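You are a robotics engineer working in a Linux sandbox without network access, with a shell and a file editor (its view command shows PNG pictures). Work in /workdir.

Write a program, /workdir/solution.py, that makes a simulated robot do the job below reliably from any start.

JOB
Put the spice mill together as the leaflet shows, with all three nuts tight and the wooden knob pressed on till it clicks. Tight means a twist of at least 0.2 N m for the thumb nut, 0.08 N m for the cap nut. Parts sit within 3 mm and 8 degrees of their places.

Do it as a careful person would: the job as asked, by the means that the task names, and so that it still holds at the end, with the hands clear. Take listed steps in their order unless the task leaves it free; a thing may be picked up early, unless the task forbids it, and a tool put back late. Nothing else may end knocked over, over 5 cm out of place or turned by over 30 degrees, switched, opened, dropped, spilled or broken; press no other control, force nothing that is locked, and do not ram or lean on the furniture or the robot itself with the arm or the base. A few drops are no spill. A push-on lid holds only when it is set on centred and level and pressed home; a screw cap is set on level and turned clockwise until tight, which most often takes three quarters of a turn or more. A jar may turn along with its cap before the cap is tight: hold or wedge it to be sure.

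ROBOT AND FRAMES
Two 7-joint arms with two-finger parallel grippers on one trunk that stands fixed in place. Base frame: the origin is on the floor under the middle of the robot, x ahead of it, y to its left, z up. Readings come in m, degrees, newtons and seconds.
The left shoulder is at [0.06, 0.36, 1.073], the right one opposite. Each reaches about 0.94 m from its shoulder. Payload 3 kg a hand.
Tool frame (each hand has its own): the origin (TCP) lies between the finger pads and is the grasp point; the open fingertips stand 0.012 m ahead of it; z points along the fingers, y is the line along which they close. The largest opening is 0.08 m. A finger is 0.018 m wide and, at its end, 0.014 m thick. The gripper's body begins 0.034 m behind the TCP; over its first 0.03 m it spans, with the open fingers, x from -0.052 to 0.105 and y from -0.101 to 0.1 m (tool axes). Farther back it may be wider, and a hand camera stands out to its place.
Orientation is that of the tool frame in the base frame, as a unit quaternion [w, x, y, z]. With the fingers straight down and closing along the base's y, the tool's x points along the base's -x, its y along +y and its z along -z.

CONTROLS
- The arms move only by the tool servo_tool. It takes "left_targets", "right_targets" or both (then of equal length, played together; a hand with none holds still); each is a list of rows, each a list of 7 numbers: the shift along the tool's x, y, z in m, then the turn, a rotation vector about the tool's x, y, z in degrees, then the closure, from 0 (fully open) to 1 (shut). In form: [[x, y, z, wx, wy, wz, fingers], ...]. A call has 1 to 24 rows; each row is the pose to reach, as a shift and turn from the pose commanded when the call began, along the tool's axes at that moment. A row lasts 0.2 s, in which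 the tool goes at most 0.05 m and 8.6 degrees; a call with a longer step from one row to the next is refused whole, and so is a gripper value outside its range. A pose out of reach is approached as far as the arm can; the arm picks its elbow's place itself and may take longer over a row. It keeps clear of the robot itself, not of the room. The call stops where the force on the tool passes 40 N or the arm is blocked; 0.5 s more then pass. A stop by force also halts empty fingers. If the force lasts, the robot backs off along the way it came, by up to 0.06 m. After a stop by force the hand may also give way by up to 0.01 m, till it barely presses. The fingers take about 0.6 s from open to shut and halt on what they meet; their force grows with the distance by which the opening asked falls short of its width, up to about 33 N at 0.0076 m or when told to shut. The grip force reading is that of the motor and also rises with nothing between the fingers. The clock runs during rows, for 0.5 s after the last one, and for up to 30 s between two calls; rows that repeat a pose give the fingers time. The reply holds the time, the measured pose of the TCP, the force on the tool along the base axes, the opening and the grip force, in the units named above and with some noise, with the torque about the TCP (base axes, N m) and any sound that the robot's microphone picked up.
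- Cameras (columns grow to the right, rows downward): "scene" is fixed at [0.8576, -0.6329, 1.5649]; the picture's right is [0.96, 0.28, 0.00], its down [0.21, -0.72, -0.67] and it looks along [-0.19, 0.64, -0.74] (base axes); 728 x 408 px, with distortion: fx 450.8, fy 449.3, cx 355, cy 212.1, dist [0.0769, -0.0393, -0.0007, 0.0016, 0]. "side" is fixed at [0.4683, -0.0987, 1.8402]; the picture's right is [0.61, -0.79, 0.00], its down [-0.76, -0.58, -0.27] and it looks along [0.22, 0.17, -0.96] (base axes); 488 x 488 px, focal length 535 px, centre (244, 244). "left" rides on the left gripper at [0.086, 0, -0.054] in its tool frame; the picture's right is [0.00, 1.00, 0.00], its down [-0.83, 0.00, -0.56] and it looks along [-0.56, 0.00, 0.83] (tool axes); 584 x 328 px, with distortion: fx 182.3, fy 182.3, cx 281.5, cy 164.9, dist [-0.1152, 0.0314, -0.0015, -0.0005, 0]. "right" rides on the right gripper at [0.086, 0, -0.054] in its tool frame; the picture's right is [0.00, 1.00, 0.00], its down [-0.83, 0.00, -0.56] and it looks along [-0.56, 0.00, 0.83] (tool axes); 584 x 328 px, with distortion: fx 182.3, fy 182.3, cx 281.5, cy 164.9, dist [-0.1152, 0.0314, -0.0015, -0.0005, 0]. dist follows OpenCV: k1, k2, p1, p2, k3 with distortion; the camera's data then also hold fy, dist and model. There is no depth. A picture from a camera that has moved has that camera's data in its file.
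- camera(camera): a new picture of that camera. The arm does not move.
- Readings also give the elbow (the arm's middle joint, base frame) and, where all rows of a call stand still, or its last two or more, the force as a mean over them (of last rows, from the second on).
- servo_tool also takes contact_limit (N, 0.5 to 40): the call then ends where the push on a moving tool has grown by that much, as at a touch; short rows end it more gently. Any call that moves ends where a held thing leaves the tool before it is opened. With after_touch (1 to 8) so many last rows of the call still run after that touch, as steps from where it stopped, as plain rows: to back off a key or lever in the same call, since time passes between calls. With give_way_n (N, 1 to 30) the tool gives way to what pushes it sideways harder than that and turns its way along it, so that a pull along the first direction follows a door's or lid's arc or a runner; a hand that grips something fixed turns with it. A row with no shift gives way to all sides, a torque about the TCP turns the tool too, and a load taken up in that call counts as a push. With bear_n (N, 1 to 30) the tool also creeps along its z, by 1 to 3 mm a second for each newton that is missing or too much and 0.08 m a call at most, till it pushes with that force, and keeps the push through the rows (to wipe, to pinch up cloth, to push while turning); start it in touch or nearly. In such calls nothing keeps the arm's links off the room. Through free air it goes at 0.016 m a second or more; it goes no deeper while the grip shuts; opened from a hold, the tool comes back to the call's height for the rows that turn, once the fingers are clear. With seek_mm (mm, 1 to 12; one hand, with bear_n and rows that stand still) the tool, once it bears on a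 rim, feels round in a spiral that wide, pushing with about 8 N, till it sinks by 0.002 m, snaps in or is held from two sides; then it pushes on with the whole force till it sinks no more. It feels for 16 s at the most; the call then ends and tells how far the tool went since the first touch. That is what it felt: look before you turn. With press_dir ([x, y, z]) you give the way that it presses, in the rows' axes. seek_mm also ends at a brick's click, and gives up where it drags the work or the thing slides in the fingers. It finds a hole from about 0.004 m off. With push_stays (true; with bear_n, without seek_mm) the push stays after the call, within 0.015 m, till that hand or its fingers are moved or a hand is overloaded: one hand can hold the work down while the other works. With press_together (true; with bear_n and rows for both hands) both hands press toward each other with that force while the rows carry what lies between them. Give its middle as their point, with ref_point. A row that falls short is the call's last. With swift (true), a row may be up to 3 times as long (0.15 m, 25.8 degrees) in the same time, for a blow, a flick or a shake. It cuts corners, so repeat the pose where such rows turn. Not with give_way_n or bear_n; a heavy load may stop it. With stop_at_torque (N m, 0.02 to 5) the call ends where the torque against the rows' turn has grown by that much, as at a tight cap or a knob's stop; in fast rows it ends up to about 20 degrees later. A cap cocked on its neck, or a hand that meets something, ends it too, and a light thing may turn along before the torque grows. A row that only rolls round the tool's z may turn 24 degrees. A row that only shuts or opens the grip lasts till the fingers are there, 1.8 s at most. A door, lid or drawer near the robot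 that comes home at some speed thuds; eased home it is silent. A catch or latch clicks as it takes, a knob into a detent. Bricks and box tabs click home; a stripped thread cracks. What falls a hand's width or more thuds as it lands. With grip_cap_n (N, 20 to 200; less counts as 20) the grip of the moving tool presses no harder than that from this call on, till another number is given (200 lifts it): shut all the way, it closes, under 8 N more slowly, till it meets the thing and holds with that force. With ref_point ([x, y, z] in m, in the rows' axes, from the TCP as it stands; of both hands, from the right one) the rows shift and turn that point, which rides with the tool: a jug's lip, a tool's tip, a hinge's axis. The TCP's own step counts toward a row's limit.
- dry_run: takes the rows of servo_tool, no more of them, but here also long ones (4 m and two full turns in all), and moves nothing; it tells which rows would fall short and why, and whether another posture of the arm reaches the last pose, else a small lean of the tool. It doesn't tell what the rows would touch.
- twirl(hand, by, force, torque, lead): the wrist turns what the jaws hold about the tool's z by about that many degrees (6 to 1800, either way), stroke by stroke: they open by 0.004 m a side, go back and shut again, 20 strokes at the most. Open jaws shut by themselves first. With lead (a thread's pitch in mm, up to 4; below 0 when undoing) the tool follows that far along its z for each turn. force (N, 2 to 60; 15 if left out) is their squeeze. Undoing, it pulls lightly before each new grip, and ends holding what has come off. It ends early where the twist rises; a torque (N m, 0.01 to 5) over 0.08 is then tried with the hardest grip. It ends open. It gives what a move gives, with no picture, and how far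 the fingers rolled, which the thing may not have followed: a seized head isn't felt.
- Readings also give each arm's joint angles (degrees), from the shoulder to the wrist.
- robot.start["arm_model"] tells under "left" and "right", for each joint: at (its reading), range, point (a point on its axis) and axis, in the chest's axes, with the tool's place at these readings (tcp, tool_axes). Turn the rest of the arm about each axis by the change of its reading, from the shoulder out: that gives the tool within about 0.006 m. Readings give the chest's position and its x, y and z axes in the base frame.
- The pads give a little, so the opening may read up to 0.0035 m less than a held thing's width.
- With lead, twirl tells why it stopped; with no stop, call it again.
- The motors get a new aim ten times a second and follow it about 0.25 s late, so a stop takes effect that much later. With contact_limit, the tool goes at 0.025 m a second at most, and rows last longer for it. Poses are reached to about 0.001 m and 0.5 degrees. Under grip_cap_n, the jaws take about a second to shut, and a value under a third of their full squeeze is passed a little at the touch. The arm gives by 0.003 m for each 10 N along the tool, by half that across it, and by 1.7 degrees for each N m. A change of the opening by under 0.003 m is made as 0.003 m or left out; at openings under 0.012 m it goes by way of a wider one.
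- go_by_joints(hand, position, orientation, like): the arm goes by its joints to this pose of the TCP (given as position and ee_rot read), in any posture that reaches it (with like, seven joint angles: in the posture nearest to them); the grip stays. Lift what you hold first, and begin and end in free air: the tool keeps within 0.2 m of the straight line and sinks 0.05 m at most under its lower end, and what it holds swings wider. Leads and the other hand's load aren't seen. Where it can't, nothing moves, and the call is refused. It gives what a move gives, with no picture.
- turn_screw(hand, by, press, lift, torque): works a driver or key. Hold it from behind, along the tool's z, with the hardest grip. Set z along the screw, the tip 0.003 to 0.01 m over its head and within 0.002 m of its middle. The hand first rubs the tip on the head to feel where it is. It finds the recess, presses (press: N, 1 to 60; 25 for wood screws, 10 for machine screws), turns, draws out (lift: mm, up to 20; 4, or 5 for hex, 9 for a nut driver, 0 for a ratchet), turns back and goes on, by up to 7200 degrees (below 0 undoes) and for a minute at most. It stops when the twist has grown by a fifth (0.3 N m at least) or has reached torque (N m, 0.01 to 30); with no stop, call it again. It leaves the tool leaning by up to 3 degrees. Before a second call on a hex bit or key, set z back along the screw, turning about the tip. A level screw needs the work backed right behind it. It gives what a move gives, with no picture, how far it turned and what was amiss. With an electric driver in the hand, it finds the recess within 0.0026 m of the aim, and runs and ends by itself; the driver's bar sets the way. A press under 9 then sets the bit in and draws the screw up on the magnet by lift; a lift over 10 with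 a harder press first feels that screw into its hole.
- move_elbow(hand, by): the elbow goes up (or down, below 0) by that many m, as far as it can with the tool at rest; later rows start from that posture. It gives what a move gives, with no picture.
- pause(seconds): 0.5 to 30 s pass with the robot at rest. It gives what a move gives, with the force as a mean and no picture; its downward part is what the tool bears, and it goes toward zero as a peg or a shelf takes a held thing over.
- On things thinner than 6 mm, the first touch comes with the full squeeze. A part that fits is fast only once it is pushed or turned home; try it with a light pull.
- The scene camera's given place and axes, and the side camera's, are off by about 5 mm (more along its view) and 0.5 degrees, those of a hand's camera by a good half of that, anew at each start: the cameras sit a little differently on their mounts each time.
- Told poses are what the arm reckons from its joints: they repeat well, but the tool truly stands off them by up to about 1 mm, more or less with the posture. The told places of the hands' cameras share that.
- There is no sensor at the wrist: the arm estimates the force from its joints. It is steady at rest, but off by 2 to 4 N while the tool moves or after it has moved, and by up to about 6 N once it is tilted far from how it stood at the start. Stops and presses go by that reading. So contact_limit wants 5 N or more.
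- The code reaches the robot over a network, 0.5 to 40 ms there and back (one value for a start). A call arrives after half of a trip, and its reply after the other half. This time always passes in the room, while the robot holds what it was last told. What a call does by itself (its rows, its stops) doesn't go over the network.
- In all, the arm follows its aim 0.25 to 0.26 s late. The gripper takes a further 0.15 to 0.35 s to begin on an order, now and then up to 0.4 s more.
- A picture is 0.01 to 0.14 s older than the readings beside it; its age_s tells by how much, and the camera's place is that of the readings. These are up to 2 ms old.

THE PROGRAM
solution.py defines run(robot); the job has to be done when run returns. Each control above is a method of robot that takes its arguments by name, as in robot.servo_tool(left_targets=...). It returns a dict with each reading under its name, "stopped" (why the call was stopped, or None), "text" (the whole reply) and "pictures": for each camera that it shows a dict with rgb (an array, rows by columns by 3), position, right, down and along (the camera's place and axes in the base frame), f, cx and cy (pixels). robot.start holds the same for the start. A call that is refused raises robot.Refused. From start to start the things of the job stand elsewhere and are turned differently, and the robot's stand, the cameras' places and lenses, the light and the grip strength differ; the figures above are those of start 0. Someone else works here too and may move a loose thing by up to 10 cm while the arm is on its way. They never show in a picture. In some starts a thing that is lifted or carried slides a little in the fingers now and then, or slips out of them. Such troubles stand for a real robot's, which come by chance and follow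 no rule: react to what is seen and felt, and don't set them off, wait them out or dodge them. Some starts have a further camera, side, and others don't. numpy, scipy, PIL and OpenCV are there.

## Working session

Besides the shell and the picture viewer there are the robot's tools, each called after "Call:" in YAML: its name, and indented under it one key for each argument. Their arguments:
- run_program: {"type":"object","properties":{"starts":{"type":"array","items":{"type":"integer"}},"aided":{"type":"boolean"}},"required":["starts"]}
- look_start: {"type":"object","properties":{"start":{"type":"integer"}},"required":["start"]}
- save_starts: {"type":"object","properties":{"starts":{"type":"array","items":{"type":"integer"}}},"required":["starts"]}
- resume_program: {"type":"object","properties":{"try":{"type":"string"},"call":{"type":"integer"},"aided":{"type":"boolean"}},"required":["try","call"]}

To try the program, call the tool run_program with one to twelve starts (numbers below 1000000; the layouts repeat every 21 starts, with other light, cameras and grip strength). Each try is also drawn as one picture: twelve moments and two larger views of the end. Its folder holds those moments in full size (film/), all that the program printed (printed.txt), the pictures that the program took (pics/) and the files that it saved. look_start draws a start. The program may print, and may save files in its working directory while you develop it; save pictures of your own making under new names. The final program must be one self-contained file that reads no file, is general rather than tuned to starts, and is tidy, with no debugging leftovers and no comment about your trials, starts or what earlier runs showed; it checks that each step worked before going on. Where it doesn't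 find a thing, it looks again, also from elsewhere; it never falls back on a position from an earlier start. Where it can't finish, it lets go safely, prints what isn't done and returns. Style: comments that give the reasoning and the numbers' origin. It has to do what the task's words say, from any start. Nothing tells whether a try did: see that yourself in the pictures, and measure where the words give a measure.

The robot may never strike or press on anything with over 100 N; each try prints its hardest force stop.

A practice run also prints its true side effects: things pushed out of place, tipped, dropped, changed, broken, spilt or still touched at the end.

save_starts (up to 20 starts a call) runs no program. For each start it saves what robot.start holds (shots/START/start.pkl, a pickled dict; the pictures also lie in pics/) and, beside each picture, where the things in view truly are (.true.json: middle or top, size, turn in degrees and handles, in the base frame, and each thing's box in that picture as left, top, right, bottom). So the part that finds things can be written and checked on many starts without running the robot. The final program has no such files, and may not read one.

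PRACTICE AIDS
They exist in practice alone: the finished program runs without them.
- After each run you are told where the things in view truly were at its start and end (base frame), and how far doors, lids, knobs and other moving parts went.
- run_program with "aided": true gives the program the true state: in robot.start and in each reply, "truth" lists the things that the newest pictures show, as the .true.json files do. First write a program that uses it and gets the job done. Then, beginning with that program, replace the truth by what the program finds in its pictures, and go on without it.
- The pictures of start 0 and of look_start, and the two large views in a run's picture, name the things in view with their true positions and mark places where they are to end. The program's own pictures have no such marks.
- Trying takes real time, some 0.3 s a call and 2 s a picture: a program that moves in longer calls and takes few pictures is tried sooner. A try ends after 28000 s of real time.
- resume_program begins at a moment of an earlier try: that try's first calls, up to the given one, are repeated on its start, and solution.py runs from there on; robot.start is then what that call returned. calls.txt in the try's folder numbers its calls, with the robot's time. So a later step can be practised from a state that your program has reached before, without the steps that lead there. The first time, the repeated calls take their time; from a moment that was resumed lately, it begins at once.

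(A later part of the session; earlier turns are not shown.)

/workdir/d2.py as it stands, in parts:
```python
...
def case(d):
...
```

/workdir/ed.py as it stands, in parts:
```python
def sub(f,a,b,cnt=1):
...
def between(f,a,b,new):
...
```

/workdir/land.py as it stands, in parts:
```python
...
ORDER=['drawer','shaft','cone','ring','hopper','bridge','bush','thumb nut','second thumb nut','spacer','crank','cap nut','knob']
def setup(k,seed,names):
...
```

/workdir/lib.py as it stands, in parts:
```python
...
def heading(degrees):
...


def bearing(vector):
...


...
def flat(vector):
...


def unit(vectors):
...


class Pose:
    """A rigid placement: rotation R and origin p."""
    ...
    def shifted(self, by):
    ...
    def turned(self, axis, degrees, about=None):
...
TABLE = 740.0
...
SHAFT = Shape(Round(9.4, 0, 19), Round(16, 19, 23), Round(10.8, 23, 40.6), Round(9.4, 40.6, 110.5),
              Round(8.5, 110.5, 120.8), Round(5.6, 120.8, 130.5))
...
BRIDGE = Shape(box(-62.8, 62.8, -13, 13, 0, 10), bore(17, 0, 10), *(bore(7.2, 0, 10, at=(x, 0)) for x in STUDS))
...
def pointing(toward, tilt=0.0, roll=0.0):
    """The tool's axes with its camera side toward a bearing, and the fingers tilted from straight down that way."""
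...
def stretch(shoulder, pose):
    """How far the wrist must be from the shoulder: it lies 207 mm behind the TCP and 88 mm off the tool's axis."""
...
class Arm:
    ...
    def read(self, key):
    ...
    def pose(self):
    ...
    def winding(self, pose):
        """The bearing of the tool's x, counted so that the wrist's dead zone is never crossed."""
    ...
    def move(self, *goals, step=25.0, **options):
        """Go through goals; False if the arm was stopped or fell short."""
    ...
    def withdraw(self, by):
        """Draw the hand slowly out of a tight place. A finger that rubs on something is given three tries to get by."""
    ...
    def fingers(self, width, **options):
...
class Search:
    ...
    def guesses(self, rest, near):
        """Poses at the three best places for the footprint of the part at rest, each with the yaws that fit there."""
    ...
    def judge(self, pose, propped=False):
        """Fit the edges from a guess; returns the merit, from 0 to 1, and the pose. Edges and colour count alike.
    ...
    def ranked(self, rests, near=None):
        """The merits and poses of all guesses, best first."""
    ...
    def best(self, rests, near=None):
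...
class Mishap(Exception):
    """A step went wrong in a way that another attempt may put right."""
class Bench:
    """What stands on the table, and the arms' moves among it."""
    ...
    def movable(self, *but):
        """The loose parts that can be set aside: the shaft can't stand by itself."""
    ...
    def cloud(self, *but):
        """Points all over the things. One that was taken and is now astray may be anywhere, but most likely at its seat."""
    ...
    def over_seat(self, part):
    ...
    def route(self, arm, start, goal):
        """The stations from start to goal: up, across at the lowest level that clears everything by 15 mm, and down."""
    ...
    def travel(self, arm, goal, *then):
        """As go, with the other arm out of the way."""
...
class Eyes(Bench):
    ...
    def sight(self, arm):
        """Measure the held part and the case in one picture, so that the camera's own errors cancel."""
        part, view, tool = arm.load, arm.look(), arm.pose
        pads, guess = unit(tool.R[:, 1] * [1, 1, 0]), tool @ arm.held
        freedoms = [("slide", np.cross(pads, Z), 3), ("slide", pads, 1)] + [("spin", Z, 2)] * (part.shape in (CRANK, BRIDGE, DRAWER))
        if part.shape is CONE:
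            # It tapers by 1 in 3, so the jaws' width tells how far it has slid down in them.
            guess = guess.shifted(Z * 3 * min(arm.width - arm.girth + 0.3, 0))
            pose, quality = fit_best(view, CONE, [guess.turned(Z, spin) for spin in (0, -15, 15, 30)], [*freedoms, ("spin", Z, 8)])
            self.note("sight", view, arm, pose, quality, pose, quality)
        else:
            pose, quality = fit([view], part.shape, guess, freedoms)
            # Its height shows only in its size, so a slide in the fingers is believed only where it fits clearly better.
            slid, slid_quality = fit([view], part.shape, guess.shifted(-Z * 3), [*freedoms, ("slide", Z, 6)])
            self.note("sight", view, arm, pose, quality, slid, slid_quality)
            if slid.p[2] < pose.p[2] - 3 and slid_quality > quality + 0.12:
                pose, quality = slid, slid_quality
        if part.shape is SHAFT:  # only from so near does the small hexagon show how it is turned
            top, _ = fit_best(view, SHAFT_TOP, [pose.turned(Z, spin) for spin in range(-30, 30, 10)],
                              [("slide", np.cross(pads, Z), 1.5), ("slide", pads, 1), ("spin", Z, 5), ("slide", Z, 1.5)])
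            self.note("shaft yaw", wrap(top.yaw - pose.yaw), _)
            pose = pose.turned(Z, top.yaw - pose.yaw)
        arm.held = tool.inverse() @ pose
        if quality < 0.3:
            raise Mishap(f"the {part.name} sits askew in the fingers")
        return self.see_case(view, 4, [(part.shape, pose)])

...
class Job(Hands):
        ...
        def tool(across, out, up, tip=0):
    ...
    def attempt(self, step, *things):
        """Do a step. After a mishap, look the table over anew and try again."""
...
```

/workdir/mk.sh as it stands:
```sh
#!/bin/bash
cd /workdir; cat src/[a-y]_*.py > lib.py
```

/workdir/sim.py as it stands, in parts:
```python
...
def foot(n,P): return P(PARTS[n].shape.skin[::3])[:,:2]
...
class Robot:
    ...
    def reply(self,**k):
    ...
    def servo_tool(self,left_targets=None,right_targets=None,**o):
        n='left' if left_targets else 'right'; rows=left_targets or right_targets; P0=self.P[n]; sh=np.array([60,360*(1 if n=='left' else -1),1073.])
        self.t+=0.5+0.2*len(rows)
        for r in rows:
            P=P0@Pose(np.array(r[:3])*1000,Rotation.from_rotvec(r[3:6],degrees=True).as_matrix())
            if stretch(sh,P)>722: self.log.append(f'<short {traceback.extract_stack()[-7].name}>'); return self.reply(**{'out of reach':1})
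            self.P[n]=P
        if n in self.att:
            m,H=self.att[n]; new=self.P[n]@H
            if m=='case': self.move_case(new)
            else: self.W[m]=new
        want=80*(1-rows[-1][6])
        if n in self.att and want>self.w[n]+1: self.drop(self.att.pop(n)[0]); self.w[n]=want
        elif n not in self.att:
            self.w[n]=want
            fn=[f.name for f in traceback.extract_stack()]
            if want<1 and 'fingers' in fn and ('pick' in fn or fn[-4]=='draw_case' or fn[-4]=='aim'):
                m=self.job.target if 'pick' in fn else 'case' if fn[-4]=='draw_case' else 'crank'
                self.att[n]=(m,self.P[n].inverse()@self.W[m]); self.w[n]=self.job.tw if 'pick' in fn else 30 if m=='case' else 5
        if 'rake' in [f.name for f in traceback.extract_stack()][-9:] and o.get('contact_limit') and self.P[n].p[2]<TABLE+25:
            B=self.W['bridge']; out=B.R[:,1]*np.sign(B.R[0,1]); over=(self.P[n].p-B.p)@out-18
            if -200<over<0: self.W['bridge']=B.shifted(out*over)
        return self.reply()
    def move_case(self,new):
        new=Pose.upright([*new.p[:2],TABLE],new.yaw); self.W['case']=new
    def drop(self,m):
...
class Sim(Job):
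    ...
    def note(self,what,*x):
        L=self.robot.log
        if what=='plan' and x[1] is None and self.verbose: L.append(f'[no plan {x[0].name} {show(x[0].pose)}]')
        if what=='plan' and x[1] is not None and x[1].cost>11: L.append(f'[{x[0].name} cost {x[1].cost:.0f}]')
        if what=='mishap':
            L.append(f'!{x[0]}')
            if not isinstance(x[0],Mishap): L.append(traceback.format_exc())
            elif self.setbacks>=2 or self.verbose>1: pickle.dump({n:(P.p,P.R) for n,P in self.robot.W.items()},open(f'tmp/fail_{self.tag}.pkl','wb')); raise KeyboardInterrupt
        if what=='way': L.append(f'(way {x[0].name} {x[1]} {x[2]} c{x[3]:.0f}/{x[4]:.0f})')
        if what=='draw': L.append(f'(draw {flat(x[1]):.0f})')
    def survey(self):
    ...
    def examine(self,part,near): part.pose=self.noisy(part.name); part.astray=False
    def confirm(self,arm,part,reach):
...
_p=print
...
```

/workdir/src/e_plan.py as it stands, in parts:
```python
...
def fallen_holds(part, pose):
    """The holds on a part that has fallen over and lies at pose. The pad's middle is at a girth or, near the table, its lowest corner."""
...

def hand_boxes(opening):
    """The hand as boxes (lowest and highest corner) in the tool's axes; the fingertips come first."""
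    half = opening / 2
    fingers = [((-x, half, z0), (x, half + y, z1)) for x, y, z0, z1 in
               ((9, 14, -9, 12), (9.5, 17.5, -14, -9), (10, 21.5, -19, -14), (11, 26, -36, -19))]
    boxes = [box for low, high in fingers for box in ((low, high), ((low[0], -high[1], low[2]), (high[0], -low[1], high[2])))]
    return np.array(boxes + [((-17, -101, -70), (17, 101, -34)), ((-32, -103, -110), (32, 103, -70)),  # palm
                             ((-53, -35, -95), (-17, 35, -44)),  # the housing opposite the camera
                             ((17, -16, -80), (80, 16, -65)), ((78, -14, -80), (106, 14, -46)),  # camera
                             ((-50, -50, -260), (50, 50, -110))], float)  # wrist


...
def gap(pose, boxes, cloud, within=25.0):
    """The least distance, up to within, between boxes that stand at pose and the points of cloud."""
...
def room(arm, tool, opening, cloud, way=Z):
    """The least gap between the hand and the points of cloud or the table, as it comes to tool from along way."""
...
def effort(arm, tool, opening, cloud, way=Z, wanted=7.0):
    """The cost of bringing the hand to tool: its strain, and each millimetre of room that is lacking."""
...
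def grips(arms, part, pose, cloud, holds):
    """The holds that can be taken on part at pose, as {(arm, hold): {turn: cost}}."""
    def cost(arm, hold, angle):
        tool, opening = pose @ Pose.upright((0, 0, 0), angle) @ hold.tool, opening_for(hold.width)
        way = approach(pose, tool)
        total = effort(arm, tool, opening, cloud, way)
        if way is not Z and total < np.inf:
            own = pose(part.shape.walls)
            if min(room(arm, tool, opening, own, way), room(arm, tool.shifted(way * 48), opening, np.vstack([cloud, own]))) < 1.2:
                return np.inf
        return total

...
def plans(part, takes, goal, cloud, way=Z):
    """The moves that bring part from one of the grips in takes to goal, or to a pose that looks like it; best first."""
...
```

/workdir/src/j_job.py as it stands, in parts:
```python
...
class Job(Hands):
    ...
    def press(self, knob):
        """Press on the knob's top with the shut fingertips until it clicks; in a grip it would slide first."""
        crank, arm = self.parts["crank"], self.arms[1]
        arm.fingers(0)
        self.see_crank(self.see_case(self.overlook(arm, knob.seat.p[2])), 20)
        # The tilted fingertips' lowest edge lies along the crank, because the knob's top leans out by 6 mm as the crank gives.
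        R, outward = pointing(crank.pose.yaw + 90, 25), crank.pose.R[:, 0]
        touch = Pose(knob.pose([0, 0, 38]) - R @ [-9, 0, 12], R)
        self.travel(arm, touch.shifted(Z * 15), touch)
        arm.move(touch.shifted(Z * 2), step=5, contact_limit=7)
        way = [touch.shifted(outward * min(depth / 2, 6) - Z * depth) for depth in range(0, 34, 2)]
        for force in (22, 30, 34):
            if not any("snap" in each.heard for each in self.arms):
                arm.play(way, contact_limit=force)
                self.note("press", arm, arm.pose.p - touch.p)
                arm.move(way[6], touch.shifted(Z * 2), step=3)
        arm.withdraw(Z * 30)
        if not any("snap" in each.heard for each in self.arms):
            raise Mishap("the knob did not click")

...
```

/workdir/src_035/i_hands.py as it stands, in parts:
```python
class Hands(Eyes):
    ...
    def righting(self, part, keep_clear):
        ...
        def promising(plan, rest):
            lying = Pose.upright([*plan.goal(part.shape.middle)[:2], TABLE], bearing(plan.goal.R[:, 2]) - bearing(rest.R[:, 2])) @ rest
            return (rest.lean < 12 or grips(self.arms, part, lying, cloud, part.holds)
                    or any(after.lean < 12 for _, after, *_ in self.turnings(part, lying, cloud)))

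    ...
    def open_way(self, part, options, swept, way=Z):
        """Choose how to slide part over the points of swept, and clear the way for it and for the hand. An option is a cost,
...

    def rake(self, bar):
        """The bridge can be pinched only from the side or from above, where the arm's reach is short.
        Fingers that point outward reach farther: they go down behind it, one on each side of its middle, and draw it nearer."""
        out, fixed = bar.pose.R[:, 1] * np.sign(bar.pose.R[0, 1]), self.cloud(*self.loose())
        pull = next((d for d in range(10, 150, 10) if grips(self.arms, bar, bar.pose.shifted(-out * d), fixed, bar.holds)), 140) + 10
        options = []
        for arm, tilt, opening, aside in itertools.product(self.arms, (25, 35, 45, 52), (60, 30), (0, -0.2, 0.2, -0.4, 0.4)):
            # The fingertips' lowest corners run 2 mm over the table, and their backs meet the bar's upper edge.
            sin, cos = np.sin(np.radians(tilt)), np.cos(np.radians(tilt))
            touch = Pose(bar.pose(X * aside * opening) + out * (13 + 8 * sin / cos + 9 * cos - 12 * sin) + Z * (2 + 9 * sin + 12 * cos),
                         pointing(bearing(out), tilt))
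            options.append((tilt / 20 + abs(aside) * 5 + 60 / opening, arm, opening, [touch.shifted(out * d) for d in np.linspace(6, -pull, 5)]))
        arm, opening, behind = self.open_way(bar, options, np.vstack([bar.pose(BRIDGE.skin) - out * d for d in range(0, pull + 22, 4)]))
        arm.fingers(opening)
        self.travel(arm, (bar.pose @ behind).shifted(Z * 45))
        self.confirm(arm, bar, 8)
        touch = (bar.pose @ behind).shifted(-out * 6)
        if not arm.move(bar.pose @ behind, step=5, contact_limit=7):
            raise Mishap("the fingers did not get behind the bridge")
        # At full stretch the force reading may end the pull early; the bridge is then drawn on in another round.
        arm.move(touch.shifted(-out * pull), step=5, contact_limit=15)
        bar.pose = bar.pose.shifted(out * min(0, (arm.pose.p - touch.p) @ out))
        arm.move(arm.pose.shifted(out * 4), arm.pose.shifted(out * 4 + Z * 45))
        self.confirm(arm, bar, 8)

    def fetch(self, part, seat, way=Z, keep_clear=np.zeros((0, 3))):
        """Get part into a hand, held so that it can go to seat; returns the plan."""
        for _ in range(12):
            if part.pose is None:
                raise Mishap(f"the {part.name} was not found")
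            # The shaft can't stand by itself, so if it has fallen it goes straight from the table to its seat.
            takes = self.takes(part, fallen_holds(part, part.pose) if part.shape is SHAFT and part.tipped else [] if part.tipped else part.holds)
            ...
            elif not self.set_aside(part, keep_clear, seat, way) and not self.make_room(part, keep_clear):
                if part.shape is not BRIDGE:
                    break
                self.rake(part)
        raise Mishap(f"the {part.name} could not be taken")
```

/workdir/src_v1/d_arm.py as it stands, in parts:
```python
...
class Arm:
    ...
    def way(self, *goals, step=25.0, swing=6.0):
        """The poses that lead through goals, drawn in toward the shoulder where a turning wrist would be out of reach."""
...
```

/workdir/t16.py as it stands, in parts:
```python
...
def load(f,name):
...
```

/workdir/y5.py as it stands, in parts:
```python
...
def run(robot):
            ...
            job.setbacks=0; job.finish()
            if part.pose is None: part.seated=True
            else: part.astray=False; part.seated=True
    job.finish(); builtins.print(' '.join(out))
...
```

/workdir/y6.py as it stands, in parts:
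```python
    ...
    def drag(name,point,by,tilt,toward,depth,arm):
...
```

```bash
cd /workdir && cat src/f_find.py; cat ed.py; ls runs | tail -8; cat runs/037*/log.txt | cut -c1-220 | grep -i -E "drag|press|touch|moved" | head -40
```

```text
def ramp(values, zero, one):
    return np.clip((values - zero) / (one - zero), 0, 1)


def hued(centre, width, least, most=2.0):
    return lambda hue, saturation, _: (np.exp(-0.5 * (wrap(hue - centre) / width) ** 2) * ramp(saturation, least - 0.15, least)
                                       * ramp(saturation, most + 0.2, most))


def rod(_, saturation, light):
    """Polished steel up to 11 pixels wide is as pale as the table, but has streaks lighter and darker than both its sides."""
    grey, disc = np.log(light + 0.1), cv2.getStructuringElement(cv2.MORPH_ELLIPSE, (11, 11))
    streaks = cv2.morphologyEx(grey, cv2.MORPH_CLOSE, disc) - cv2.morphologyEx(grey, cv2.MORPH_OPEN, disc)
    return ramp(streaks, 0.1, 0.35) * ramp(saturation, 0.3, 0.18)


# How much a pixel's hue, saturation and brightness look like each material. Glints on metal are paler and yellower.
MATERIALS = {"dark wood": hued(21, 6, 0.35), "pale wood": hued(34, 5, 0.28, 0.52), "red": hued(2, 8, 0.4), "blue": hued(220, 15, 0.3),
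             "brass": lambda *tones: np.maximum(hued(40, 5, 0.55)(*tones), hued(57, 7, 0.25)(*tones)),
             "bronze": lambda *tones: np.maximum(hued(22, 5, 0.4)(*tones), hued(32, 5, 0.3)(*tones) * ramp(tones[2], 0.8, 1)),
             "iron": lambda _, saturation, light: ramp(saturation, 0.3, 0.18) * ramp(light, 0.65, 0.45),
             "steel": lambda _, saturation, light: ramp(saturation, 0.25, 0.14) * ramp(abs(light - 1), 0.1, 0.3) * ramp(light, 0.15, 0.35),
             "rod": rod, "table": lambda _, saturation, light: ramp(saturation, 0.25, 0.12) * ramp(light, 0.55, 0.85)}
# The table top as far as the arms get, in cells of 2 mm.
CELL = 2.0
CELLS = np.stack(np.meshgrid(np.arange(558, 1040, CELL), np.arange(-370, 512, CELL), [TABLE], indexing="ij"), -1)[:, :, 0]


def cells_of(points):
    return tuple(np.clip(np.rint((points[..., i] - CELLS[0, 0, i]) / CELL).astype(int), 0, CELLS.shape[i] - 1) for i in (0, 1))


def stencil(points):
    """A filter that is 1 in all over the footprint of points, and one that is so over a band round it."""
    half = int(np.hypot(*points[:, :2].T).max() / CELL) + 6
    inside = np.zeros((2 * half + 1,) * 2, np.uint8)
    inside[tuple(np.rint(points[:, :2].T / CELL).astype(int) + half)] = 1
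    inside = cv2.morphologyEx(inside, cv2.MORPH_CLOSE, np.ones((3, 3), np.uint8))
    filled = np.uint8(binary_fill_holes(inside))
    band = grown(filled, 4) - grown(filled, 1)
    return np.float32(inside / inside.sum()), np.float32(band / band.sum())


class Search:
    """Looks for one part in several views, among the pixels that the (shape, pose) pairs in hiding leave open."""

    def __init__(self, views, part, hiding):
        self.views, self.part, self.hiding = views, part, hiding
        # The shaft may lie across things, and shows well on wood and brass.
        self.masked = [(shape, pose) for shape, pose in hiding if part.shape is not SHAFT or shape not in (HOLDER, DRAWER, HOPPER)]
        self.layers = [np.float32(np.dstack([MATERIALS[part.material](*view.tones), 1 - MATERIALS["table"](*view.tones), np.ones(view.rgb.shape[:2])])
                                  * view.uncovered(self.masked)[..., None]) for view in views]

    @cached_property
    def vacant(self):
        """The cells that no known thing stands on, or leans over as the leaflet does."""
        taken = np.zeros(CELLS.shape[:2], np.uint8)
        for shape, pose in self.masked:
            for corners in shape.corners:
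                cells = np.rint((pose(corners) - CELLS[0, 0])[:, 1::-1] / CELL).astype(np.int32)
                cv2.fillConvexPoly(taken, cv2.convexHull(cells), 1)
        return taken == 0

    def swept(self, level):
        """The part's colour, and all that isn't table, laid onto a plane over the table.
        What truly lies in that plane falls onto itself from every view."""
        points, total = cv2.resize(CELLS, None, fx=0.25, fy=0.25, interpolation=cv2.INTER_AREA) + Z * level, 0
        for view, layers in zip(self.views, self.layers):
            pixels, weight = (cv2.resize(np.float32(coarse), CELLS.shape[1::-1]) for coarse in (view.project(points), view.worth(points)))
            total = total + cv2.remap(layers, pixels, None, cv2.INTER_LINEAR) * weight[..., None]
        return (total[..., i] / (total[..., 2] + 0.05) for i in (0, 1))

    def guesses(self, rest, near):
        """Poses at the three best places for the footprint of the part at rest, each with the yaws that fit there."""
        skin = rest(self.part.shape.skin)
        colour, clutter = self.swept(np.percentile(skin[:, 2], 70))
        yaws = np.arange(0, self.part.period if rest.lean < 1 or rest.lean > 179 else 360, 10 if np.ptp(skin) > 60 else 15)
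        scores = np.array([cv2.filter2D(colour, -1, inside) - 0.4 * cv2.filter2D(colour + clutter, -1, band)
                           for inside, band in (stencil(skin @ turn(Z, yaw).T) for yaw in yaws)])
        best = scores.max(0) * (self.vacant | (self.part.shape is CASE)) * (1 if near is None else np.hypot(*(CELLS - near)[..., :2].T).T < 50)
        peaks = np.argwhere((best == maximum_filter(best, 13)) & (best > max(0.03, 0.6 * best.max())))
        for i, j in sorted(peaks, key=lambda peak: -best[tuple(peak)])[:3]:
            window = np.s_[max(i - 5, 0):i + 6, max(j - 5, 0):j + 6]
            for yaw, score in zip(yaws, scores):
                if score[window].max() > 0.85 * best[i, j]:
                    yield Pose.upright(CELLS[window].reshape(-1, 3)[score[window].argmax()], yaw) @ rest

    def judge(self, pose, propped=False):
        """Fit the edges from a guess; returns the merit, from 0 to 1, and the pose. Edges and colour count alike.
        A propped part's height and slope are fitted too. That costs a little merit, and to sink into a neighbour more."""
        shape = self.part.shape
        middle, skin = pose(shape.middle), pose(shape.skin[::7])
        hiding = [(other, place) for other, place in self.hiding if flat(place.p - middle) < 200]
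        worth = [view.shows(skin, hiding).mean() * view.worth(middle) for view in self.views]
        chosen = [i for i in np.argsort(worth)[-3:] if worth[i] > 0.3 * max(worth)]
        views, spins = [self.views[i] for i in chosen], self.part.period > 10 or 1 < pose.lean < 179
        pose, quality = fit(views, shape, pose, on_top(4) + [("spin", Z, 8, middle)] * spins, hiding)
        if propped:
            along = pose.R[:, np.argmax(shape.high - shape.low)]
            side = unit(np.cross(Z, along))
            pose, quality = fit(views, shape, pose, [("slide", along, 8), ("slide", side, 0), ("spin", Z, 0, middle),
                                                     ("slide", Z, 5), ("spin", side, 4, middle)], hiding)
        if self.part.astray:
            skin = pose(shape.skin)
            sunk = -min(0, skin[:, 2].min() - TABLE, *(other.depth(place.inverse()(skin)).min() for other, place in hiding))
            quality -= 0.06 * propped + max(sunk - 2, 0) / 20
        inside, outside = np.zeros(3), np.zeros(3)
        for i in chosen:
            mask = self.views[i].silhouette(shape, pose)
            inside += self.layers[i][mask > 0].sum(0)
            outside += self.layers[i][grown(mask, 4) > grown(mask, 1)].sum(0)
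        return (quality + inside[0] / (inside[2] + 1) - outside[0] / (outside[2] + 1)) / 2, pose

    def ranked(self, rests, near=None):
        """The merits and poses of all guesses, best first."""
        found = [(*self.judge(pose, rest in self.part.props), rest) for rest in rests for pose in self.guesses(rest, near)]
        found.sort(key=lambda guess: -guess[0])
        if self.part.shape is SHAFT and near is not None:  # its long edges fit anywhere along it, and either way round
            for _, pose, rest in found[:2]:
                axis = pose.R[:, 2]
                for way, by in itertools.product((pose, pose.turned(unit(np.cross(Z, axis)), 180, pose([0, 0, 65]))), range(-21, 22, 7)):
                    way = way if rest in self.part.props or way is pose else pose.turned(Z, 180, pose([0, 0, 65]))
                    found.append((*self.judge(way.shifted(axis * [1, 1, rest in self.part.props] * by), rest in self.part.props), rest))
        return sorted((guess[:2] for guess in found), key=lambda guess: -guess[0])

    def best(self, rests, near=None):
        return next(iter(self.ranked(rests, near)), (0, None))


def find_leaflet(views, hiding):
    """The leaflet's pose, or None: on its plane, and on no other, the print from all views falls together."""
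    greys = [np.log(view.rgb.mean(2) + 10) for view in views]
    details = [(cv2.GaussianBlur(grey, (0, 0), 1.5) - cv2.GaussianBlur(grey, (0, 0), 6)) * view.uncovered(hiding) for view, grey in zip(views, greys)]

    def laid(pose, step, top):
        board = pose(np.stack(np.meshgrid(np.arange(-500, 501, step), [0], np.arange(25, top, 5.0)), -1)[0])
        return np.array([cv2.remap(detail, np.float32(view.project(board)), None, cv2.INTER_LINEAR) for view, detail in zip(views, details)])

    def agreement(pose):
        seen = laid(pose, 5, 130)
        return (seen.sum(0) ** 2).sum() / (seen ** 2).sum()

    def standing(x, yaw):
        return Pose([x, 0, TABLE], turn(Z, yaw) @ turn(X, -LEAFLET_LEAN))

    x, yaw = max(itertools.product(range(860, 1050, 6), range(-110, -69, 3)), key=lambda option: agreement(standing(*option)))
    pose = max((standing(x + dx, yaw + by) for dx in range(-4, 5, 2) for by in (-1.5, 0, 1.5)), key=agreement)
    # Its two lowest rows of four drawings, 100 mm apart, tell where its middle is. A part beside it shows in one row at most.
    seen = laid(pose, 2, 180)
    rows = np.array_split(np.maximum(seen.sum(0) ** 2 - (seen ** 2).sum(0), 0), 2, axis=1)
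    drawn = np.minimum(*(row.mean(1) for row in rows)) ** 0.25
    middle = np.convolve(drawn, 1 - np.cos(np.arange(201) * np.pi / 25), "same").argmax()
    return pose @ Pose(X * (2 * middle - 500)) if agreement(pose) > 2 else None
def sub(f,a,b,cnt=1):
    f='src/'+f if not f.startswith(('dv','y','src')) else f
    s=open(f).read(); assert a in s,(f,a); open(f,'w').write(s.replace(a,b,cnt))
def between(f,a,b,new):
    f='src/'+f if not f.startswith(('dv','y','src')) else f
    s=open(f).read(); i=s.index(a); j=s.index(b,i+1) if b else len(s); open(f,'w').write(s[:i]+new+s[j:])
036_start110
036_start111
036_start112
036_start113
036_start114
036_start115
036_start116
037_start105
bridge pressed t=101 p=[ 837.3 -100.5  765. ] F=[-4.9 -0.9  9.4] Mz=-0.10 w=0.0 g=26.0   [-0.1  0.8  0.1]
  dragged [-40.  -0.  -0.] t=104 p=[ 799.4 -101.   764.9] F=[ 2.8  1.2 12.1] Mz=-0.03 w=0.0 g=27.0  
cap nut pressed t=112 p=[ 747.  -239.5  776.3] F=[0.6 0.2 4.5] Mz=0.08 w=0.0 g=26.8   [0.6 1.  0.3]
  dragged [-30.  -0.  -0.] t=114 p=[ 717.2 -240.   775.9] F=[0.4 0.2 9.6] Mz=-0.01 w=0.0 g=26.8  
crank pressed t=122 p=[630.9   2.6 764. ] F=[-1.6  1.   8.8] Mz=0.02 w=0.0 g=26.8   [ 0.5 -0.1  0.7]
  dragged [ -0. -30.  -0.] t=124 p=[630.9 -25.1 763.9] F=[ 0.3  4.2 15.1] Mz=-0.05 w=0.0 g=26.4  
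spacer pressed t=132 p=[ 762.  -122.3  767.1] F=[-2.1  0.2  4.9] Mz=0.07 w=0.0 g=26.9   [ 0.4 -0.6  0.1]
  dragged [-20.  20.   0.] t=134 p=[ 742.7 -102.9  767. ] F=[ 1.4 -1.1  9.6] Mz=0.07 w=0.0 g=26.5  
ring pressed t=151 p=[690.9 373.9 772.9] F=[ 0.3 -0.9  1.3] Mz=-0.03 w=0.0 g=27.3   [ 0.2  0.9 -3.1]
  dragged [20.  0.  0.] t=152 p=[710.6 372.4 773.2] F=[-0.2 -0.9  3.6] Mz=0.01 w=0.0 g=26.9  
hopper pressed t=161 p=[917.1 300.6 797.3] F=[-1.  -1.3  6.7] Mz=0.08 w=0.0 g=27.5   [ 0.9 -0.9  0.7]
  dragged [-30.  -0.  -0.] t=164 p=[885.5 302.4 790. ] F=[ 1.7 -0.8  1.8] Mz=-0.01 w=0.0 g=27.3  
```

```bash
cd /workdir && cp -r src src_037 && cat > e_.py <<'EOF'
from ed import *
between('i_hands.py','    def rake(self, bar):','    def fetch(','''    def drag(self, part):
        """Slide a part that no hand can grasp to a nearer and roomier place, with the shut fingertips pressed on its top.
        They rub more than the table does, need little room and, pointing outward, reach far."""
        def merit(shift):
            (start, *gaps), loose_gaps = ([tree.query(skin[::3] + shift * share)[0].min() for share in np.linspace(0, 1, 9)] for tree in trees)
            if min(gaps) < min(start, 6) - 1:
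                return -np.inf
            # An upright hand gets 790 mm from its shoulder. Dragged along its axis, a fallen part doesn't roll from
            # under the fingertips; toward its foot, one that stands on edge topples onto that foot.
            far = min(flat(middle + shift - arm.shoulder) for arm in self.arms)
            return (min(gaps[-1], 90) - 2 * max(far - 760, 0) - 100 * (self.ground.find_simplex((middle + shift)[:2]) < 0)
                    - 25 * (min(loose_gaps[1:]) < 4) - 0.2 * flat(shift) - 0.7 * abs(shift @ np.cross(Z, axis)) - 0.1 * shift @ axis)

        def options(shift):
            return [(0, arm, 0, [touch.shifted(shift * share) for share in (0, 0.5, 1)]) for arm, touch in touches]

        skin, middle, axis = part.pose(part.shape.walls), part.pose(part.shape.middle), part.pose.R[:, 2]
        fixed = self.cloud(part, *self.movable())
        trees, top = (cKDTree(fixed), cKDTree(self.cloud(part))), skin[np.argmax(skin[:, 2] - np.hypot(*(skin - middle)[:, :2].T))]
        touches = [(arm, touch) for toward in range(0, 360, 20) for tilt in (15, 35, 52) for touch in [on_edge(top, pointing(toward, tilt))]
                   for arm in self.arms if gap(touch.shifted(Z * 5), hand_boxes(0), skin) > 1 and effort(arm, touch, 0, fixed) < np.inf]
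        shifts = sorted((heading(bearing(axis) + way) * by for way in range(0, 360, 20) for by in (30, 60, 100, 140)), key=merit, reverse=True)
        shift = next((shift for shift in shifts[:12] if merit(shift) > -np.inf
                      and any(all(effort(arm, pose, 0, fixed) < np.inf for pose in poses) for _, arm, _, poses in options(shift))), None)
        if shift is None or self.over_seat(part) or part.shape is SHAFT and not part.tipped:
            raise Mishap(f"no hand can get at the {part.name}")
        arm, _, touch = self.open_way(part, options(shift), np.vstack([skin + shift * share for share in np.linspace(0, 1.1, 12)]))
        arm.fingers(0)
        self.travel(arm, (part.pose @ touch).shifted(Z * 45), part.pose @ touch, (part.pose @ touch).shifted(shift))
        self.confirm(arm, part, 8)
        touch = part.pose @ touch
        if not arm.move(touch.shifted(Z * 4), step=5, contact_limit=7):
            raise Mishap(f"the fingertips did not get down to the {part.name}")
        # The arm gives by 2 to 3 mm for each 10 N, which is about what it should press with.
        arm.move(touch.shifted(-Z * 2.5), touch.shifted(shift - Z * 2.5), step=4, contact_limit=22)
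        self.note("drag", arm, part, shift, arm.pose.p - touch.p)
        part.pose = part.pose.shifted((arm.pose.p - touch.p) * [1, 1, 0])
        arm.withdraw(Z * 47)
        if part.tipped:
            self.examine(part, part.pose(part.shape.middle))
        else:
            self.confirm(arm, part, 12)

''')
sub('i_hands.py','''                if part.shape is not BRIDGE:
                    break
                self.rake(part)
''','''                self.drag(part)
''')
sub('e_plan.py','def hand_boxes(opening):','''def on_edge(point, R):
    """The tool's pose with axes R that has the lowest edge of the tilted fingertips at point."""
    return Pose(point - R @ [-9, 0, 12], R)


def hand_boxes(opening):''')
sub('j_job.py','''        R, outward = pointing(crank.pose.yaw + 90, 25), crank.pose.R[:, 0]
        touch = Pose(knob.pose([0, 0, 38]) - R @ [-9, 0, 12], R)
''','''        touch, outward = on_edge(knob.pose([0, 0, 38]), pointing(crank.pose.yaw + 90, 25)), crank.pose.R[:, 0]
''')
# shaft: righting must lead to a lie from which it can be mounted
sub('i_hands.py','''            return (rest.lean < 12 or grips(''','''            if part.shape is SHAFT:
                return plans(part, grips(self.arms, part, lying, cloud, fallen_holds(part, lying)), self.case.pose @ part.seat, cloud)
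            return (rest.lean < 12 or grips(''')
EOF
python3 e_.py && ./mk.sh && python3 - <<'EOF'
s=open('sim.py').read()
a=s.index("        if 'rake' in"); b=s.index("        return self.reply()\n    def move_case")
s=s[:a]+s[b:]
s=s.replace("""        if what=='draw':""","""        if what=='drag':
            a,p,shift,got=x; W=self.robot.W; P=W[p.name]; ax=P.R[:,2]; got=got*[1,1,0]; L.append(f'(drag {p.name} {a.name} {got[:2].round()})')
            if flat(ax)>0.5:
                along=unit(ax*[1,1,0]); side=np.cross(Z,along)
                if p.period==10 or p.name=='cone': got=along*(got@along)+side*np.clip(got@side/2,-12,12)
                elif p.name in('bridge','crank','drawer') and abs(got@along)>20:
                    W[p.name]=P.turned(side,np.sign(got@along)*90,P(p.shape.middle)).shifted(along*np.sign(got@along)*15); W[p.name]=W[p.name].shifted(Z*(TABLE-W[p.name](p.shape.points)[:,2].min())); self.robot.drop(p.name); return
            W[p.name]=P.shifted(got)
        if what=='draw':""")
open('sim.py','w').write(s)
EOF
(timeout 550 python3 land.py 1 1,10,20,32,33,36,49,52,75,78,80,81 > o1b.txt 2>&1 &  timeout 550 python3 land.py 2 1,7,8,12 > o2b.txt 2>&1; wait); cut -c1-420 o1b.txt o2b.txt
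```

```text
ok 1/1 L10 hopper lean 74 at (905,320) case (-214,207) 19s (hopper>None) (way hopper left 0 c1/1) (drag hopper left [-71.  70.]) (hopper>None) (way hopper left 0 c1/1) (drag hopper left [-91.  42.]) (hopper>None) (way hopper left 0 c0/0) (drag hopper left [-55.  25.]) (hopper>None) (way hopper left 0 c0/0) (drag hopper left [-43.  42.]) (hopper>None) (way hopper left 0 c0/0) (drag hopper left [-43.  42.]) (hopper>Non
ok 10/1 L19 shaft lean 92 at (885,218) case (-45,176) 8s (shaft>None) (way shaft left 0 c2/2) (drag shaft left [-14. 139.]) (shaft>None) (way shaft left 0 c0/0) (drag shaft left [-58. -16.]) (shaft>None) (way shaft left 0 c0/0) (drag shaft left [-30.   2.])
ok 20/1 L3 bridge lean 90 at (880,-139) case (166,186) 16s (bridge>None) (way bridge right 0 c1/1) (crank>(595,-12) y-33) (drag bridge right [-98. -20.]) (bridge>None) (way bridge right 0 c0/0) (second thumb nut>(660,-170) y-92) (drag bridge right [ 11. -28.])
FAIL 32/1 L14 cap nut lean 0 at (959,-204) case (237,239) 2s (cap nut>None) !no hand can get at the cap nut (cap nut>None) !no hand can get at the cap nut (cap nut>None) !no hand can get at the cap nut
ok 33/1 L4 drawer lean 90 at (660,229) case (-188,-50) 16s (crank>(651,-70) y-77) (drawer>None) (way drawer right 0 c0/0) (drag drawer right [-29.   8.]) [drawer cost 40] (drawer>(644,227) y-61 lean90) (drawer>(609,148) y-59)
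ok 36/1 L1 second thumb nut lean 90 at (945,-282) case (345,200) 7s (second thumb nut>None) (way second thumb nut right 0 c2/2) (cap nut>(705,-170) y-69) (drag second thumb nut right [-139.  -14.]) [second thumb nut cost 19] (second thumb nut>(810,-290) y90)
ok 49/1 L1 bridge lean 90 at (861,-174) case (242,109) 4s (bridge>None) (way bridge right 0 c0/0) (drag bridge right [-95.  31.])
FAIL 52/1 L20 shaft lean 92 at (870,169) case (-102,80) 2s (shaft>None) !no hand can get at the shaft (shaft>None) !no hand can get at the shaft (shaft>None) !no hand can get at the shaft
ok 75/1 L18 drawer lean 90 at (661,175) case (-73,-130) 7s (drawer>None) (way drawer right 0 c0/0) (drag drawer right [-46.  39.])
FAIL 78/1 L0 hopper lean 74 at (961,399) case (-346,127) 7s (hopper>None) !no hand can get at the hopper (hopper>None) !no hand can get at the hopper (hopper>None) !no hand can get at the hopper
ok 80/1 L8 bridge lean 90 at (794,-165) case (230,76) 13s (bridge>None) (way bridge right 0 c0/0) (cap nut>(690,-140) y-78) (drag bridge right [  4. -30.]) (bridge>None) (way bridge right 0 c0/0) (thumb nut>(630,145) y-39) (drag bridge right [-23.  19.])
FAIL 81/1 L8 crank lean 170 at (606,-128) case (219,-116) 167s (crank>None) (way crank left 0 c0/0) (drag crank left [30.  2.]) (crank>None) (way crank left 0 c0/0) (drag crank left [-30.  -2.]) (crank>None) (way crank left 0 c0/0) (drag crank left [30.  3.]) (crank>None) (way crank left 0 c0/0) (drag crank left [-30.  -3.]) (crank>None) (way crank left 0 c0/0) (drag crank left [30.  2.]) (crank>None) (way crank left
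ok 1/2 L13 bridge lean 90 at (857,-124) case (132,156) 5s (bridge>None) (way bridge right 0 c0/0) (spacer>(675,-155) y-173) (thumb nut>(765,-290) y-76) (drag bridge right [-53. -85.])
FAIL 7/2 L5 ring lean 90 at (736,332) case (-243,121) 8s [ring cost 12] <short follow> <short follow> !the left arm fell short [ring cost 11] <short follow> <short follow> !the left arm fell short [ring cost 12] <short follow> <short follow> !the left arm fell short
ok 8/2 L0 bridge lean 90 at (845,-91) case (157,116) 16s (bridge>None) (way bridge right 0 c0/0) (drag bridge right [-77. -63.]) (bridge>None) (way bridge right 0 c0/0) (drag bridge right [ 23. -19.]) (bridge>None) (spacer>(705,-35) y-74) (bridge>(795,-155) y110)
ok 12/2 L14 bridge lean 90 at (872,-152) case (191,149) 7s (bridge>None) (way bridge right 0 c0/0) (spacer>(735,-95) y-23) (thumb nut>(630,175) y-53) (drag bridge right [-72. -69.]) [bridge cost 12]
```

```bash
cd /workdir && sed -i 's/for tilt in (15, 35, 52) for touch/for tilt in (15, 35, 50, 60) for touch/' src/i_hands.py && ./mk.sh && cat > t28.py <<'EOF'
exec(open('land.py').read().split("if __name__")[0])
k,seed=map(int,sys.argv[1:3])
job,part,lay=setup(k,seed,ORDER)
of=Bench.follow
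def follow(self,arm,goal):
    st=self.route(arm,arm.pose,goal); p0=arm.pose; r=of(self,arm,goal)
    if not r: _p('short', arm.name, 'load',arm.load and arm.load.name,'from',p0.p.round(),round(180-p0.lean),round(arm.winding(p0)),[(s.p.round(),round(stretch(arm.shoulder,s)),round(180-s.lean),round(arm.winding(s))) for s in st],'at',arm.pose.p.round())
    return r
Bench.follow=follow
try: job.attempt(job.mount,part)
except KeyboardInterrupt: pass
_p(' '.join(job.robot.log)[:600])
EOF
(python3 t28.py 7 2 | head -4 & python3 t28.py 6 1 | head -4; wait; python3 t28.py 82 1 | head -4) 2>&1 | cut -c1-420
```

```text
Traceback (most recent call last):
Traceback (most recent call last):
  File "/workdir/t28.py", line 1, in <module>
    exec(open('land.py').read().split("if __name__")[0])
    ~~~~^^^^^^^^^^^^^^^^^^^^^^^^^^^^^^^^^^^^^^^^^^^^^^^^
  File "<string>", line 2
    exec(open('sim.py').read().split("
                                     ^
SyntaxError: unterminated string literal (detected at line 2)
  File "/workdir/t28.py", line 1, in <module>
    exec(open('land.py').read().split("if __name__")[0])
    ~~~~^^^^^^^^^^^^^^^^^^^^^^^^^^^^^^^^^^^^^^^^^^^^^^^^
  File "<string>", line 2
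    exec(open('sim.py').read().split("
                                     ^
SyntaxError: unterminated string literal (detected at line 2)
Traceback (most recent call last):
  File "/workdir/t28.py", line 1, in <module>
    exec(open('land.py').read().split("if __name__")[0])
    ~~~~^^^^^^^^^^^^^^^^^^^^^^^^^^^^^^^^^^^^^^^^^^^^^^^^
  File "<string>", line 2
    exec(open('sim.py').read().split("
                                     ^
SyntaxError: unterminated string literal (detected at line 2)
```

```bash
cd /workdir && sed -i '1s/.*/exec(open("land.py").read().rsplit("if __name__",1)[0])/' t28.py && (python3 t28.py 7 2 | head -4 & python3 t28.py 6 1 | head -4; wait; python3 t28.py 82 1 | head -4) 2>&1 | cut -c1-420
```

```text
short left load None from [620.  57. 918.] 45 1 [(array([761., 324., 822.]), 727, 30, -17), (array([761., 324., 807.]), 728, 30, -17)] at [750. 304. 829.]
short left load None from [ 681.  328. 1070.] 30 -17 [(array([761., 324., 822.]), 727, 30, -17), (array([761., 324., 807.]), 728, 30, -17)] at [754. 325. 845.]
short left load None from [754. 325. 890.] 30 -17 [(array([761., 325., 822.]), 726, 30, -17), (array([761., 325., 807.]), 727, 30, -17)] at [756. 325. 867.]
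short left load None from [ 681.  329. 1070.] 30 -17 [(array([761., 325., 822.]), 726, 30, -17), (array([761., 325., 807.]), 727, 30, -17)] at [753. 325. 845.]
short right load None from [ 691. -110.  806.] 0 0 [(array([ 691., -110.,  813.]), 593, 0, 0), (array([ 717., -110.,  813.]), 724, 30, 0), (array([ 717., -110.,  798.]), 725, 30, 0)] at [ 712. -110.  813.]
short right load None from [ 651. -135. 1070.] 30 0 [(array([ 717., -110.,  813.]), 724, 30, 0), (array([ 717., -110.,  798.]), 725, 30, 0)] at [ 711. -112.  836.]
short right load None from [ 711. -112.  881.] 30 0 [(array([ 717., -109.,  813.]), 725, 30, 0), (array([ 717., -109.,  798.]), 726, 30, 0)] at [ 715. -110.  836.]
short right load None from [ 652. -134. 1070.] 30 0 [(array([ 717., -109.,  813.]), 725, 30, 0), (array([ 717., -109.,  798.]), 726, 30, 0)] at [ 712. -112.  836.]
short right load None from [687. -94. 806.] 24 -90 [(array([687., -94., 857.]), 633, 24, -90), (array([718., -95., 857.]), 729, 30, 0), (array([718., -95., 798.]), 731, 30, 0)] at [716. -95. 857.]
short right load None from [ 644. -125. 1070.] 30 0 [(array([718., -95., 857.]), 729, 30, 0), (array([718., -95., 798.]), 731, 30, 0)] at [711. -98. 878.]
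short right load None from [711. -98. 888.] 30 0 [(array([719., -95., 857.]), 729, 30, 0), (array([719., -95., 798.]), 731, 30, 0)] at [711. -98. 888.]
short right load None from [ 644. -125. 1070.] 30 0 [(array([719., -95., 857.]), 729, 30, 0), (array([719., -95., 798.]), 731, 30, 0)] at [711. -98. 878.]
```

```bash
cd /workdir && cat > e_.py <<'EOF'
from ed import *
sub('e_plan.py','''            own = pose(part.shape.walls)
            if min(room(arm, tool, opening, own, way), room(arm, tool.shifted(way * 48), opening, np.vstack([cloud, own]))) < 1.2:
                return np.inf
''','''            own = pose(part.shape.walls)
            if room(arm, tool, opening, own, way) < 1.2 or effort(arm, tool.shifted(way * 48), opening, np.vstack([cloud, own])) == np.inf:
                return np.inf
''')
EOF
python3 e_.py && ./mk.sh && (timeout 560 python3 land.py 1 6,82,32 > o1b.txt 2>&1; timeout 400 python3 land.py 3 40 >> o1b.txt 2>&1 &  timeout 550 python3 land.py 2 4,7,16,17,18,19,20,21,22,23,24,25 > o2b.txt 2>&1; wait); grep -c ^ok o1b.txt o2b.txt; cut -c1-330 o1b.txt o2b.txt | grep -E "FAIL|drag|^ok (6|82|32)/1|^ok (4|7|16)/2|Error"
```

```text
o1b.txt:41
o2b.txt:11
ok 6/1 L1 thumb nut lean 90 at (726,-103) case (178,-29) 12s [thumb nut cost 32] (thumb nut>(682,-105) y-30 lean90) [thumb nut cost 16] (thumb nut>(675,-111) y-30)
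ok 82/1 L20 bush lean 90 at (659,-135) case (234,-76) 17s [bush cost 35] (bush>(679,-89) y-30 lean90) [bush cost 13] (bush>(780,-96) y-0)
FAIL 32/1 L14 cap nut lean 0 at (959,-204) case (237,239) 2s (cap nut>None) !no hand can get at the cap nut (cap nut>None) !no hand can get at the cap nut (cap nut>None) !no hand can get at the cap nut
ok 0/3 L10 cap nut lean 0 at (753,-37) case (100,-22) 20s (cap nut>None) (way cap nut right 0 c14/9) (knob>(630,175) y-76) (drag cap nut right [-17. -98.])
ok 1/3 L9 drawer lean 90 at (639,223) case (-175,-81) 10s (drawer>None) (way drawer right 0 c0/0) (drag drawer right [-27.  13.]) (drawer>(634,207) y-64)
ok 13/3 L0 spacer lean 0 at (802,-26) case (103,60) 23s (spacer>None) (way spacer right 0 c14/14) (crank>(629,141) y-89) (drag spacer right [-77. -64.])
ok 14/3 L12 bridge lean 90 at (812,-144) case (246,16) 15s (bridge>None) (way bridge right 0 c0/0) (drag bridge right [-29.   7.]) (bridge>(765,-95) y175)
FAIL 16/3 L15 shaft lean 92 at (902,228) case (-27,202) 81s (shaft>None) (way shaft left 0 c2/2) (drag shaft left [ 5. 30.]) (shaft>None) (way shaft left 0 c6/6) (drag shaft left [-23. -20.]) (shaft>None) (way shaft left 0 c5/5) (hopper>(660,235) y-78) (drag shaft left [ -5. -30.]) (shaft>None) (way shaft left 0 c6/6) (drag shaf
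ok 17/3 L5 bridge lean 0 at (834,-133) case (216,-9) 15s (bridge>None) (way bridge right 0 c0/0) (drag bridge right [-30. -52.]) (bridge>(630,175) y3)
ok 36/3 L1 bridge lean 90 at (856,-70) case (138,100) 11s (bridge>None) (way bridge right 0 c3/3) (spacer>(630,145) y-94) (drag bridge right [-74. -67.]) (bridge>None) (way bridge right 0 c3/3) (drag bridge right [-77. -64.])
ok 4/2 L6 thumb nut lean 0 at (747,-2) case (91,-30) 60s (thumb nut>None) (way thumb nut left 0 c4/4) (crank>(831,-134) y-120) (spacer>(630,115) y-151) (drag thumb nut left [-50. -87.])
ok 7/2 L5 ring lean 90 at (736,332) case (-243,121) 4s [ring cost 16] (ring>(719,371) y91)
ok 16/2 L4 shaft lean 92 at (694,243) case (-190,-17) 8s [shaft cost 33] (shaft>(572,264) y180 lean92)
FAIL 22/2 L14 cap nut lean 90 at (944,-199) case (233,224) 2s (cap nut>None) !no hand can get at the cap nut (cap nut>None) !no hand can get at the cap nut (cap nut>None) !no hand can get at the cap nut
```

```bash
cd /workdir && cat > e_.py <<'EOF'
from ed import *
between('f_find.py','    def ranked(self','    def best(','''    def ranked(self, rests, near=None):
        """The merits and poses of all guesses, best first."""
        def judged(guesses):
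            return sorted(((*self.judge(pose, propped), propped) for pose, propped in guesses), key=lambda guess: -guess[0])

        found = judged((pose, rest in self.part.props) for rest in rests for pose in self.guesses(rest, near))
        if self.part.shape is SHAFT and near is not None:  # its long edges fit anywhere along it, and either way round
            for _, pose, propped in found[:2]:
                along = pose.R[:, 2] * [1, 1, propped]
                ways = pose, pose.turned(unit(np.cross(Z, along)) if propped else Z, 180, pose([0, 0, 65]))
                found += judged((way.shifted(along * by), propped) for way in ways for by in range(-21, 22, 7))
        return sorted((guess[:2] for guess in found), key=lambda guess: -guess[0])

''')
sub('y5.py','''            if part.pose is None: part.seated=True
            else: part.astray=False; part.seated=True''','''            part.pose=part.pose or job.case.pose@part.seat; part.astray=False; part.seated=True''')
EOF
python3 e_.py && ./mk.sh && cat lib.py dv.py y5.py > solution.py && python3 -c "
import ast;ast.parse(open('solution.py').read())" && sed -n 80,200p dv.py; cat rs.sh lg.sh ms.sh
```

```text
def hook(job,step): pass
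def alltruth(robot,*cams):
    rs=[]
    for c in cams or ('scene','side'):
        try: rs.append(robot.camera(camera=c))
        except robot.Refused: pass
    return truth(*rs)
def tell(job,*names,cams=()):
    T=alltruth(job.robot,*cams)
    for n in names:
        for m in T:
            if m.endswith(n.replace('second ','')):
                P=T[m]; C=T.get('case',job.case.pose); print('    truth',m,P.p.round(1),'tilt',P.tilt,'| in case',(C.inverse()@P).p.round(1),round(wrap(P.yaw-C.yaw)))
    return T

_servo=Arm.servo
def servo(self,rows,**o):
    ok=_servo(self,rows,**o); r=self.reply
    if self.short or 'passed' in str(r['stopped']) or 'blocked' in str(r['stopped']) or 'thud' in str(r.get('heard')):
        print('  !!',self.name,'<'.join(f.name for f in traceback.extract_stack()[-7:-1][::-1]),state(self),self.read('joint angles'))
    return ok
Arm.servo=servo
import builtins
LOG=[]
def print(*a,**k):
    if not LOG: LOG.append(open('log.txt','w'))
    builtins.print(*a,file=LOG[0],flush=True)
#!/bin/bash
# rs.sh RUN_DIR NAME [width]: the log of one drop test
awk -v n="===== $2" '$0==n{f=1} f&&/^RESULT/{print;exit} f' runs/$1/log.txt | sed -n '/DROPPED/,$p' | grep -v "^  found\|^  case\|^setback\|unwound" | sed 's/  */ /g' | cut -c1-${3:-170}
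#!/bin/bash
# compact log: lg.sh run [from-pattern]
sed -n "/${2:-.}/,\$p" runs/$1/log.txt | grep -v "^  case \|^setback\|^DONE\|unwound" | sed 's/the force on the tool changed by as much as was a/touch/; s/ Mz=[-0-9.]*//; s/ F=\[[^]]*\]//; s/  */ /g' | cut -c1-${3:-170}
#!/bin/bash
# ms.sh run [before] [after] [width]: the mishaps with context
./lg.sh $1 . ${4:-210} | grep -v "twirl\|confirm.*q 0.[6-9]\|found.*err [0-3]\.[0-9] \|^ *[~^]\|^ unwind" | sed 's/Mishap//; s/ yaw \([-0-9.]*\) lean 0.0/ y\1/g; s/; the commanded pose//' | grep -B${2:-4} -A${3:-4} "MISHAP"
```

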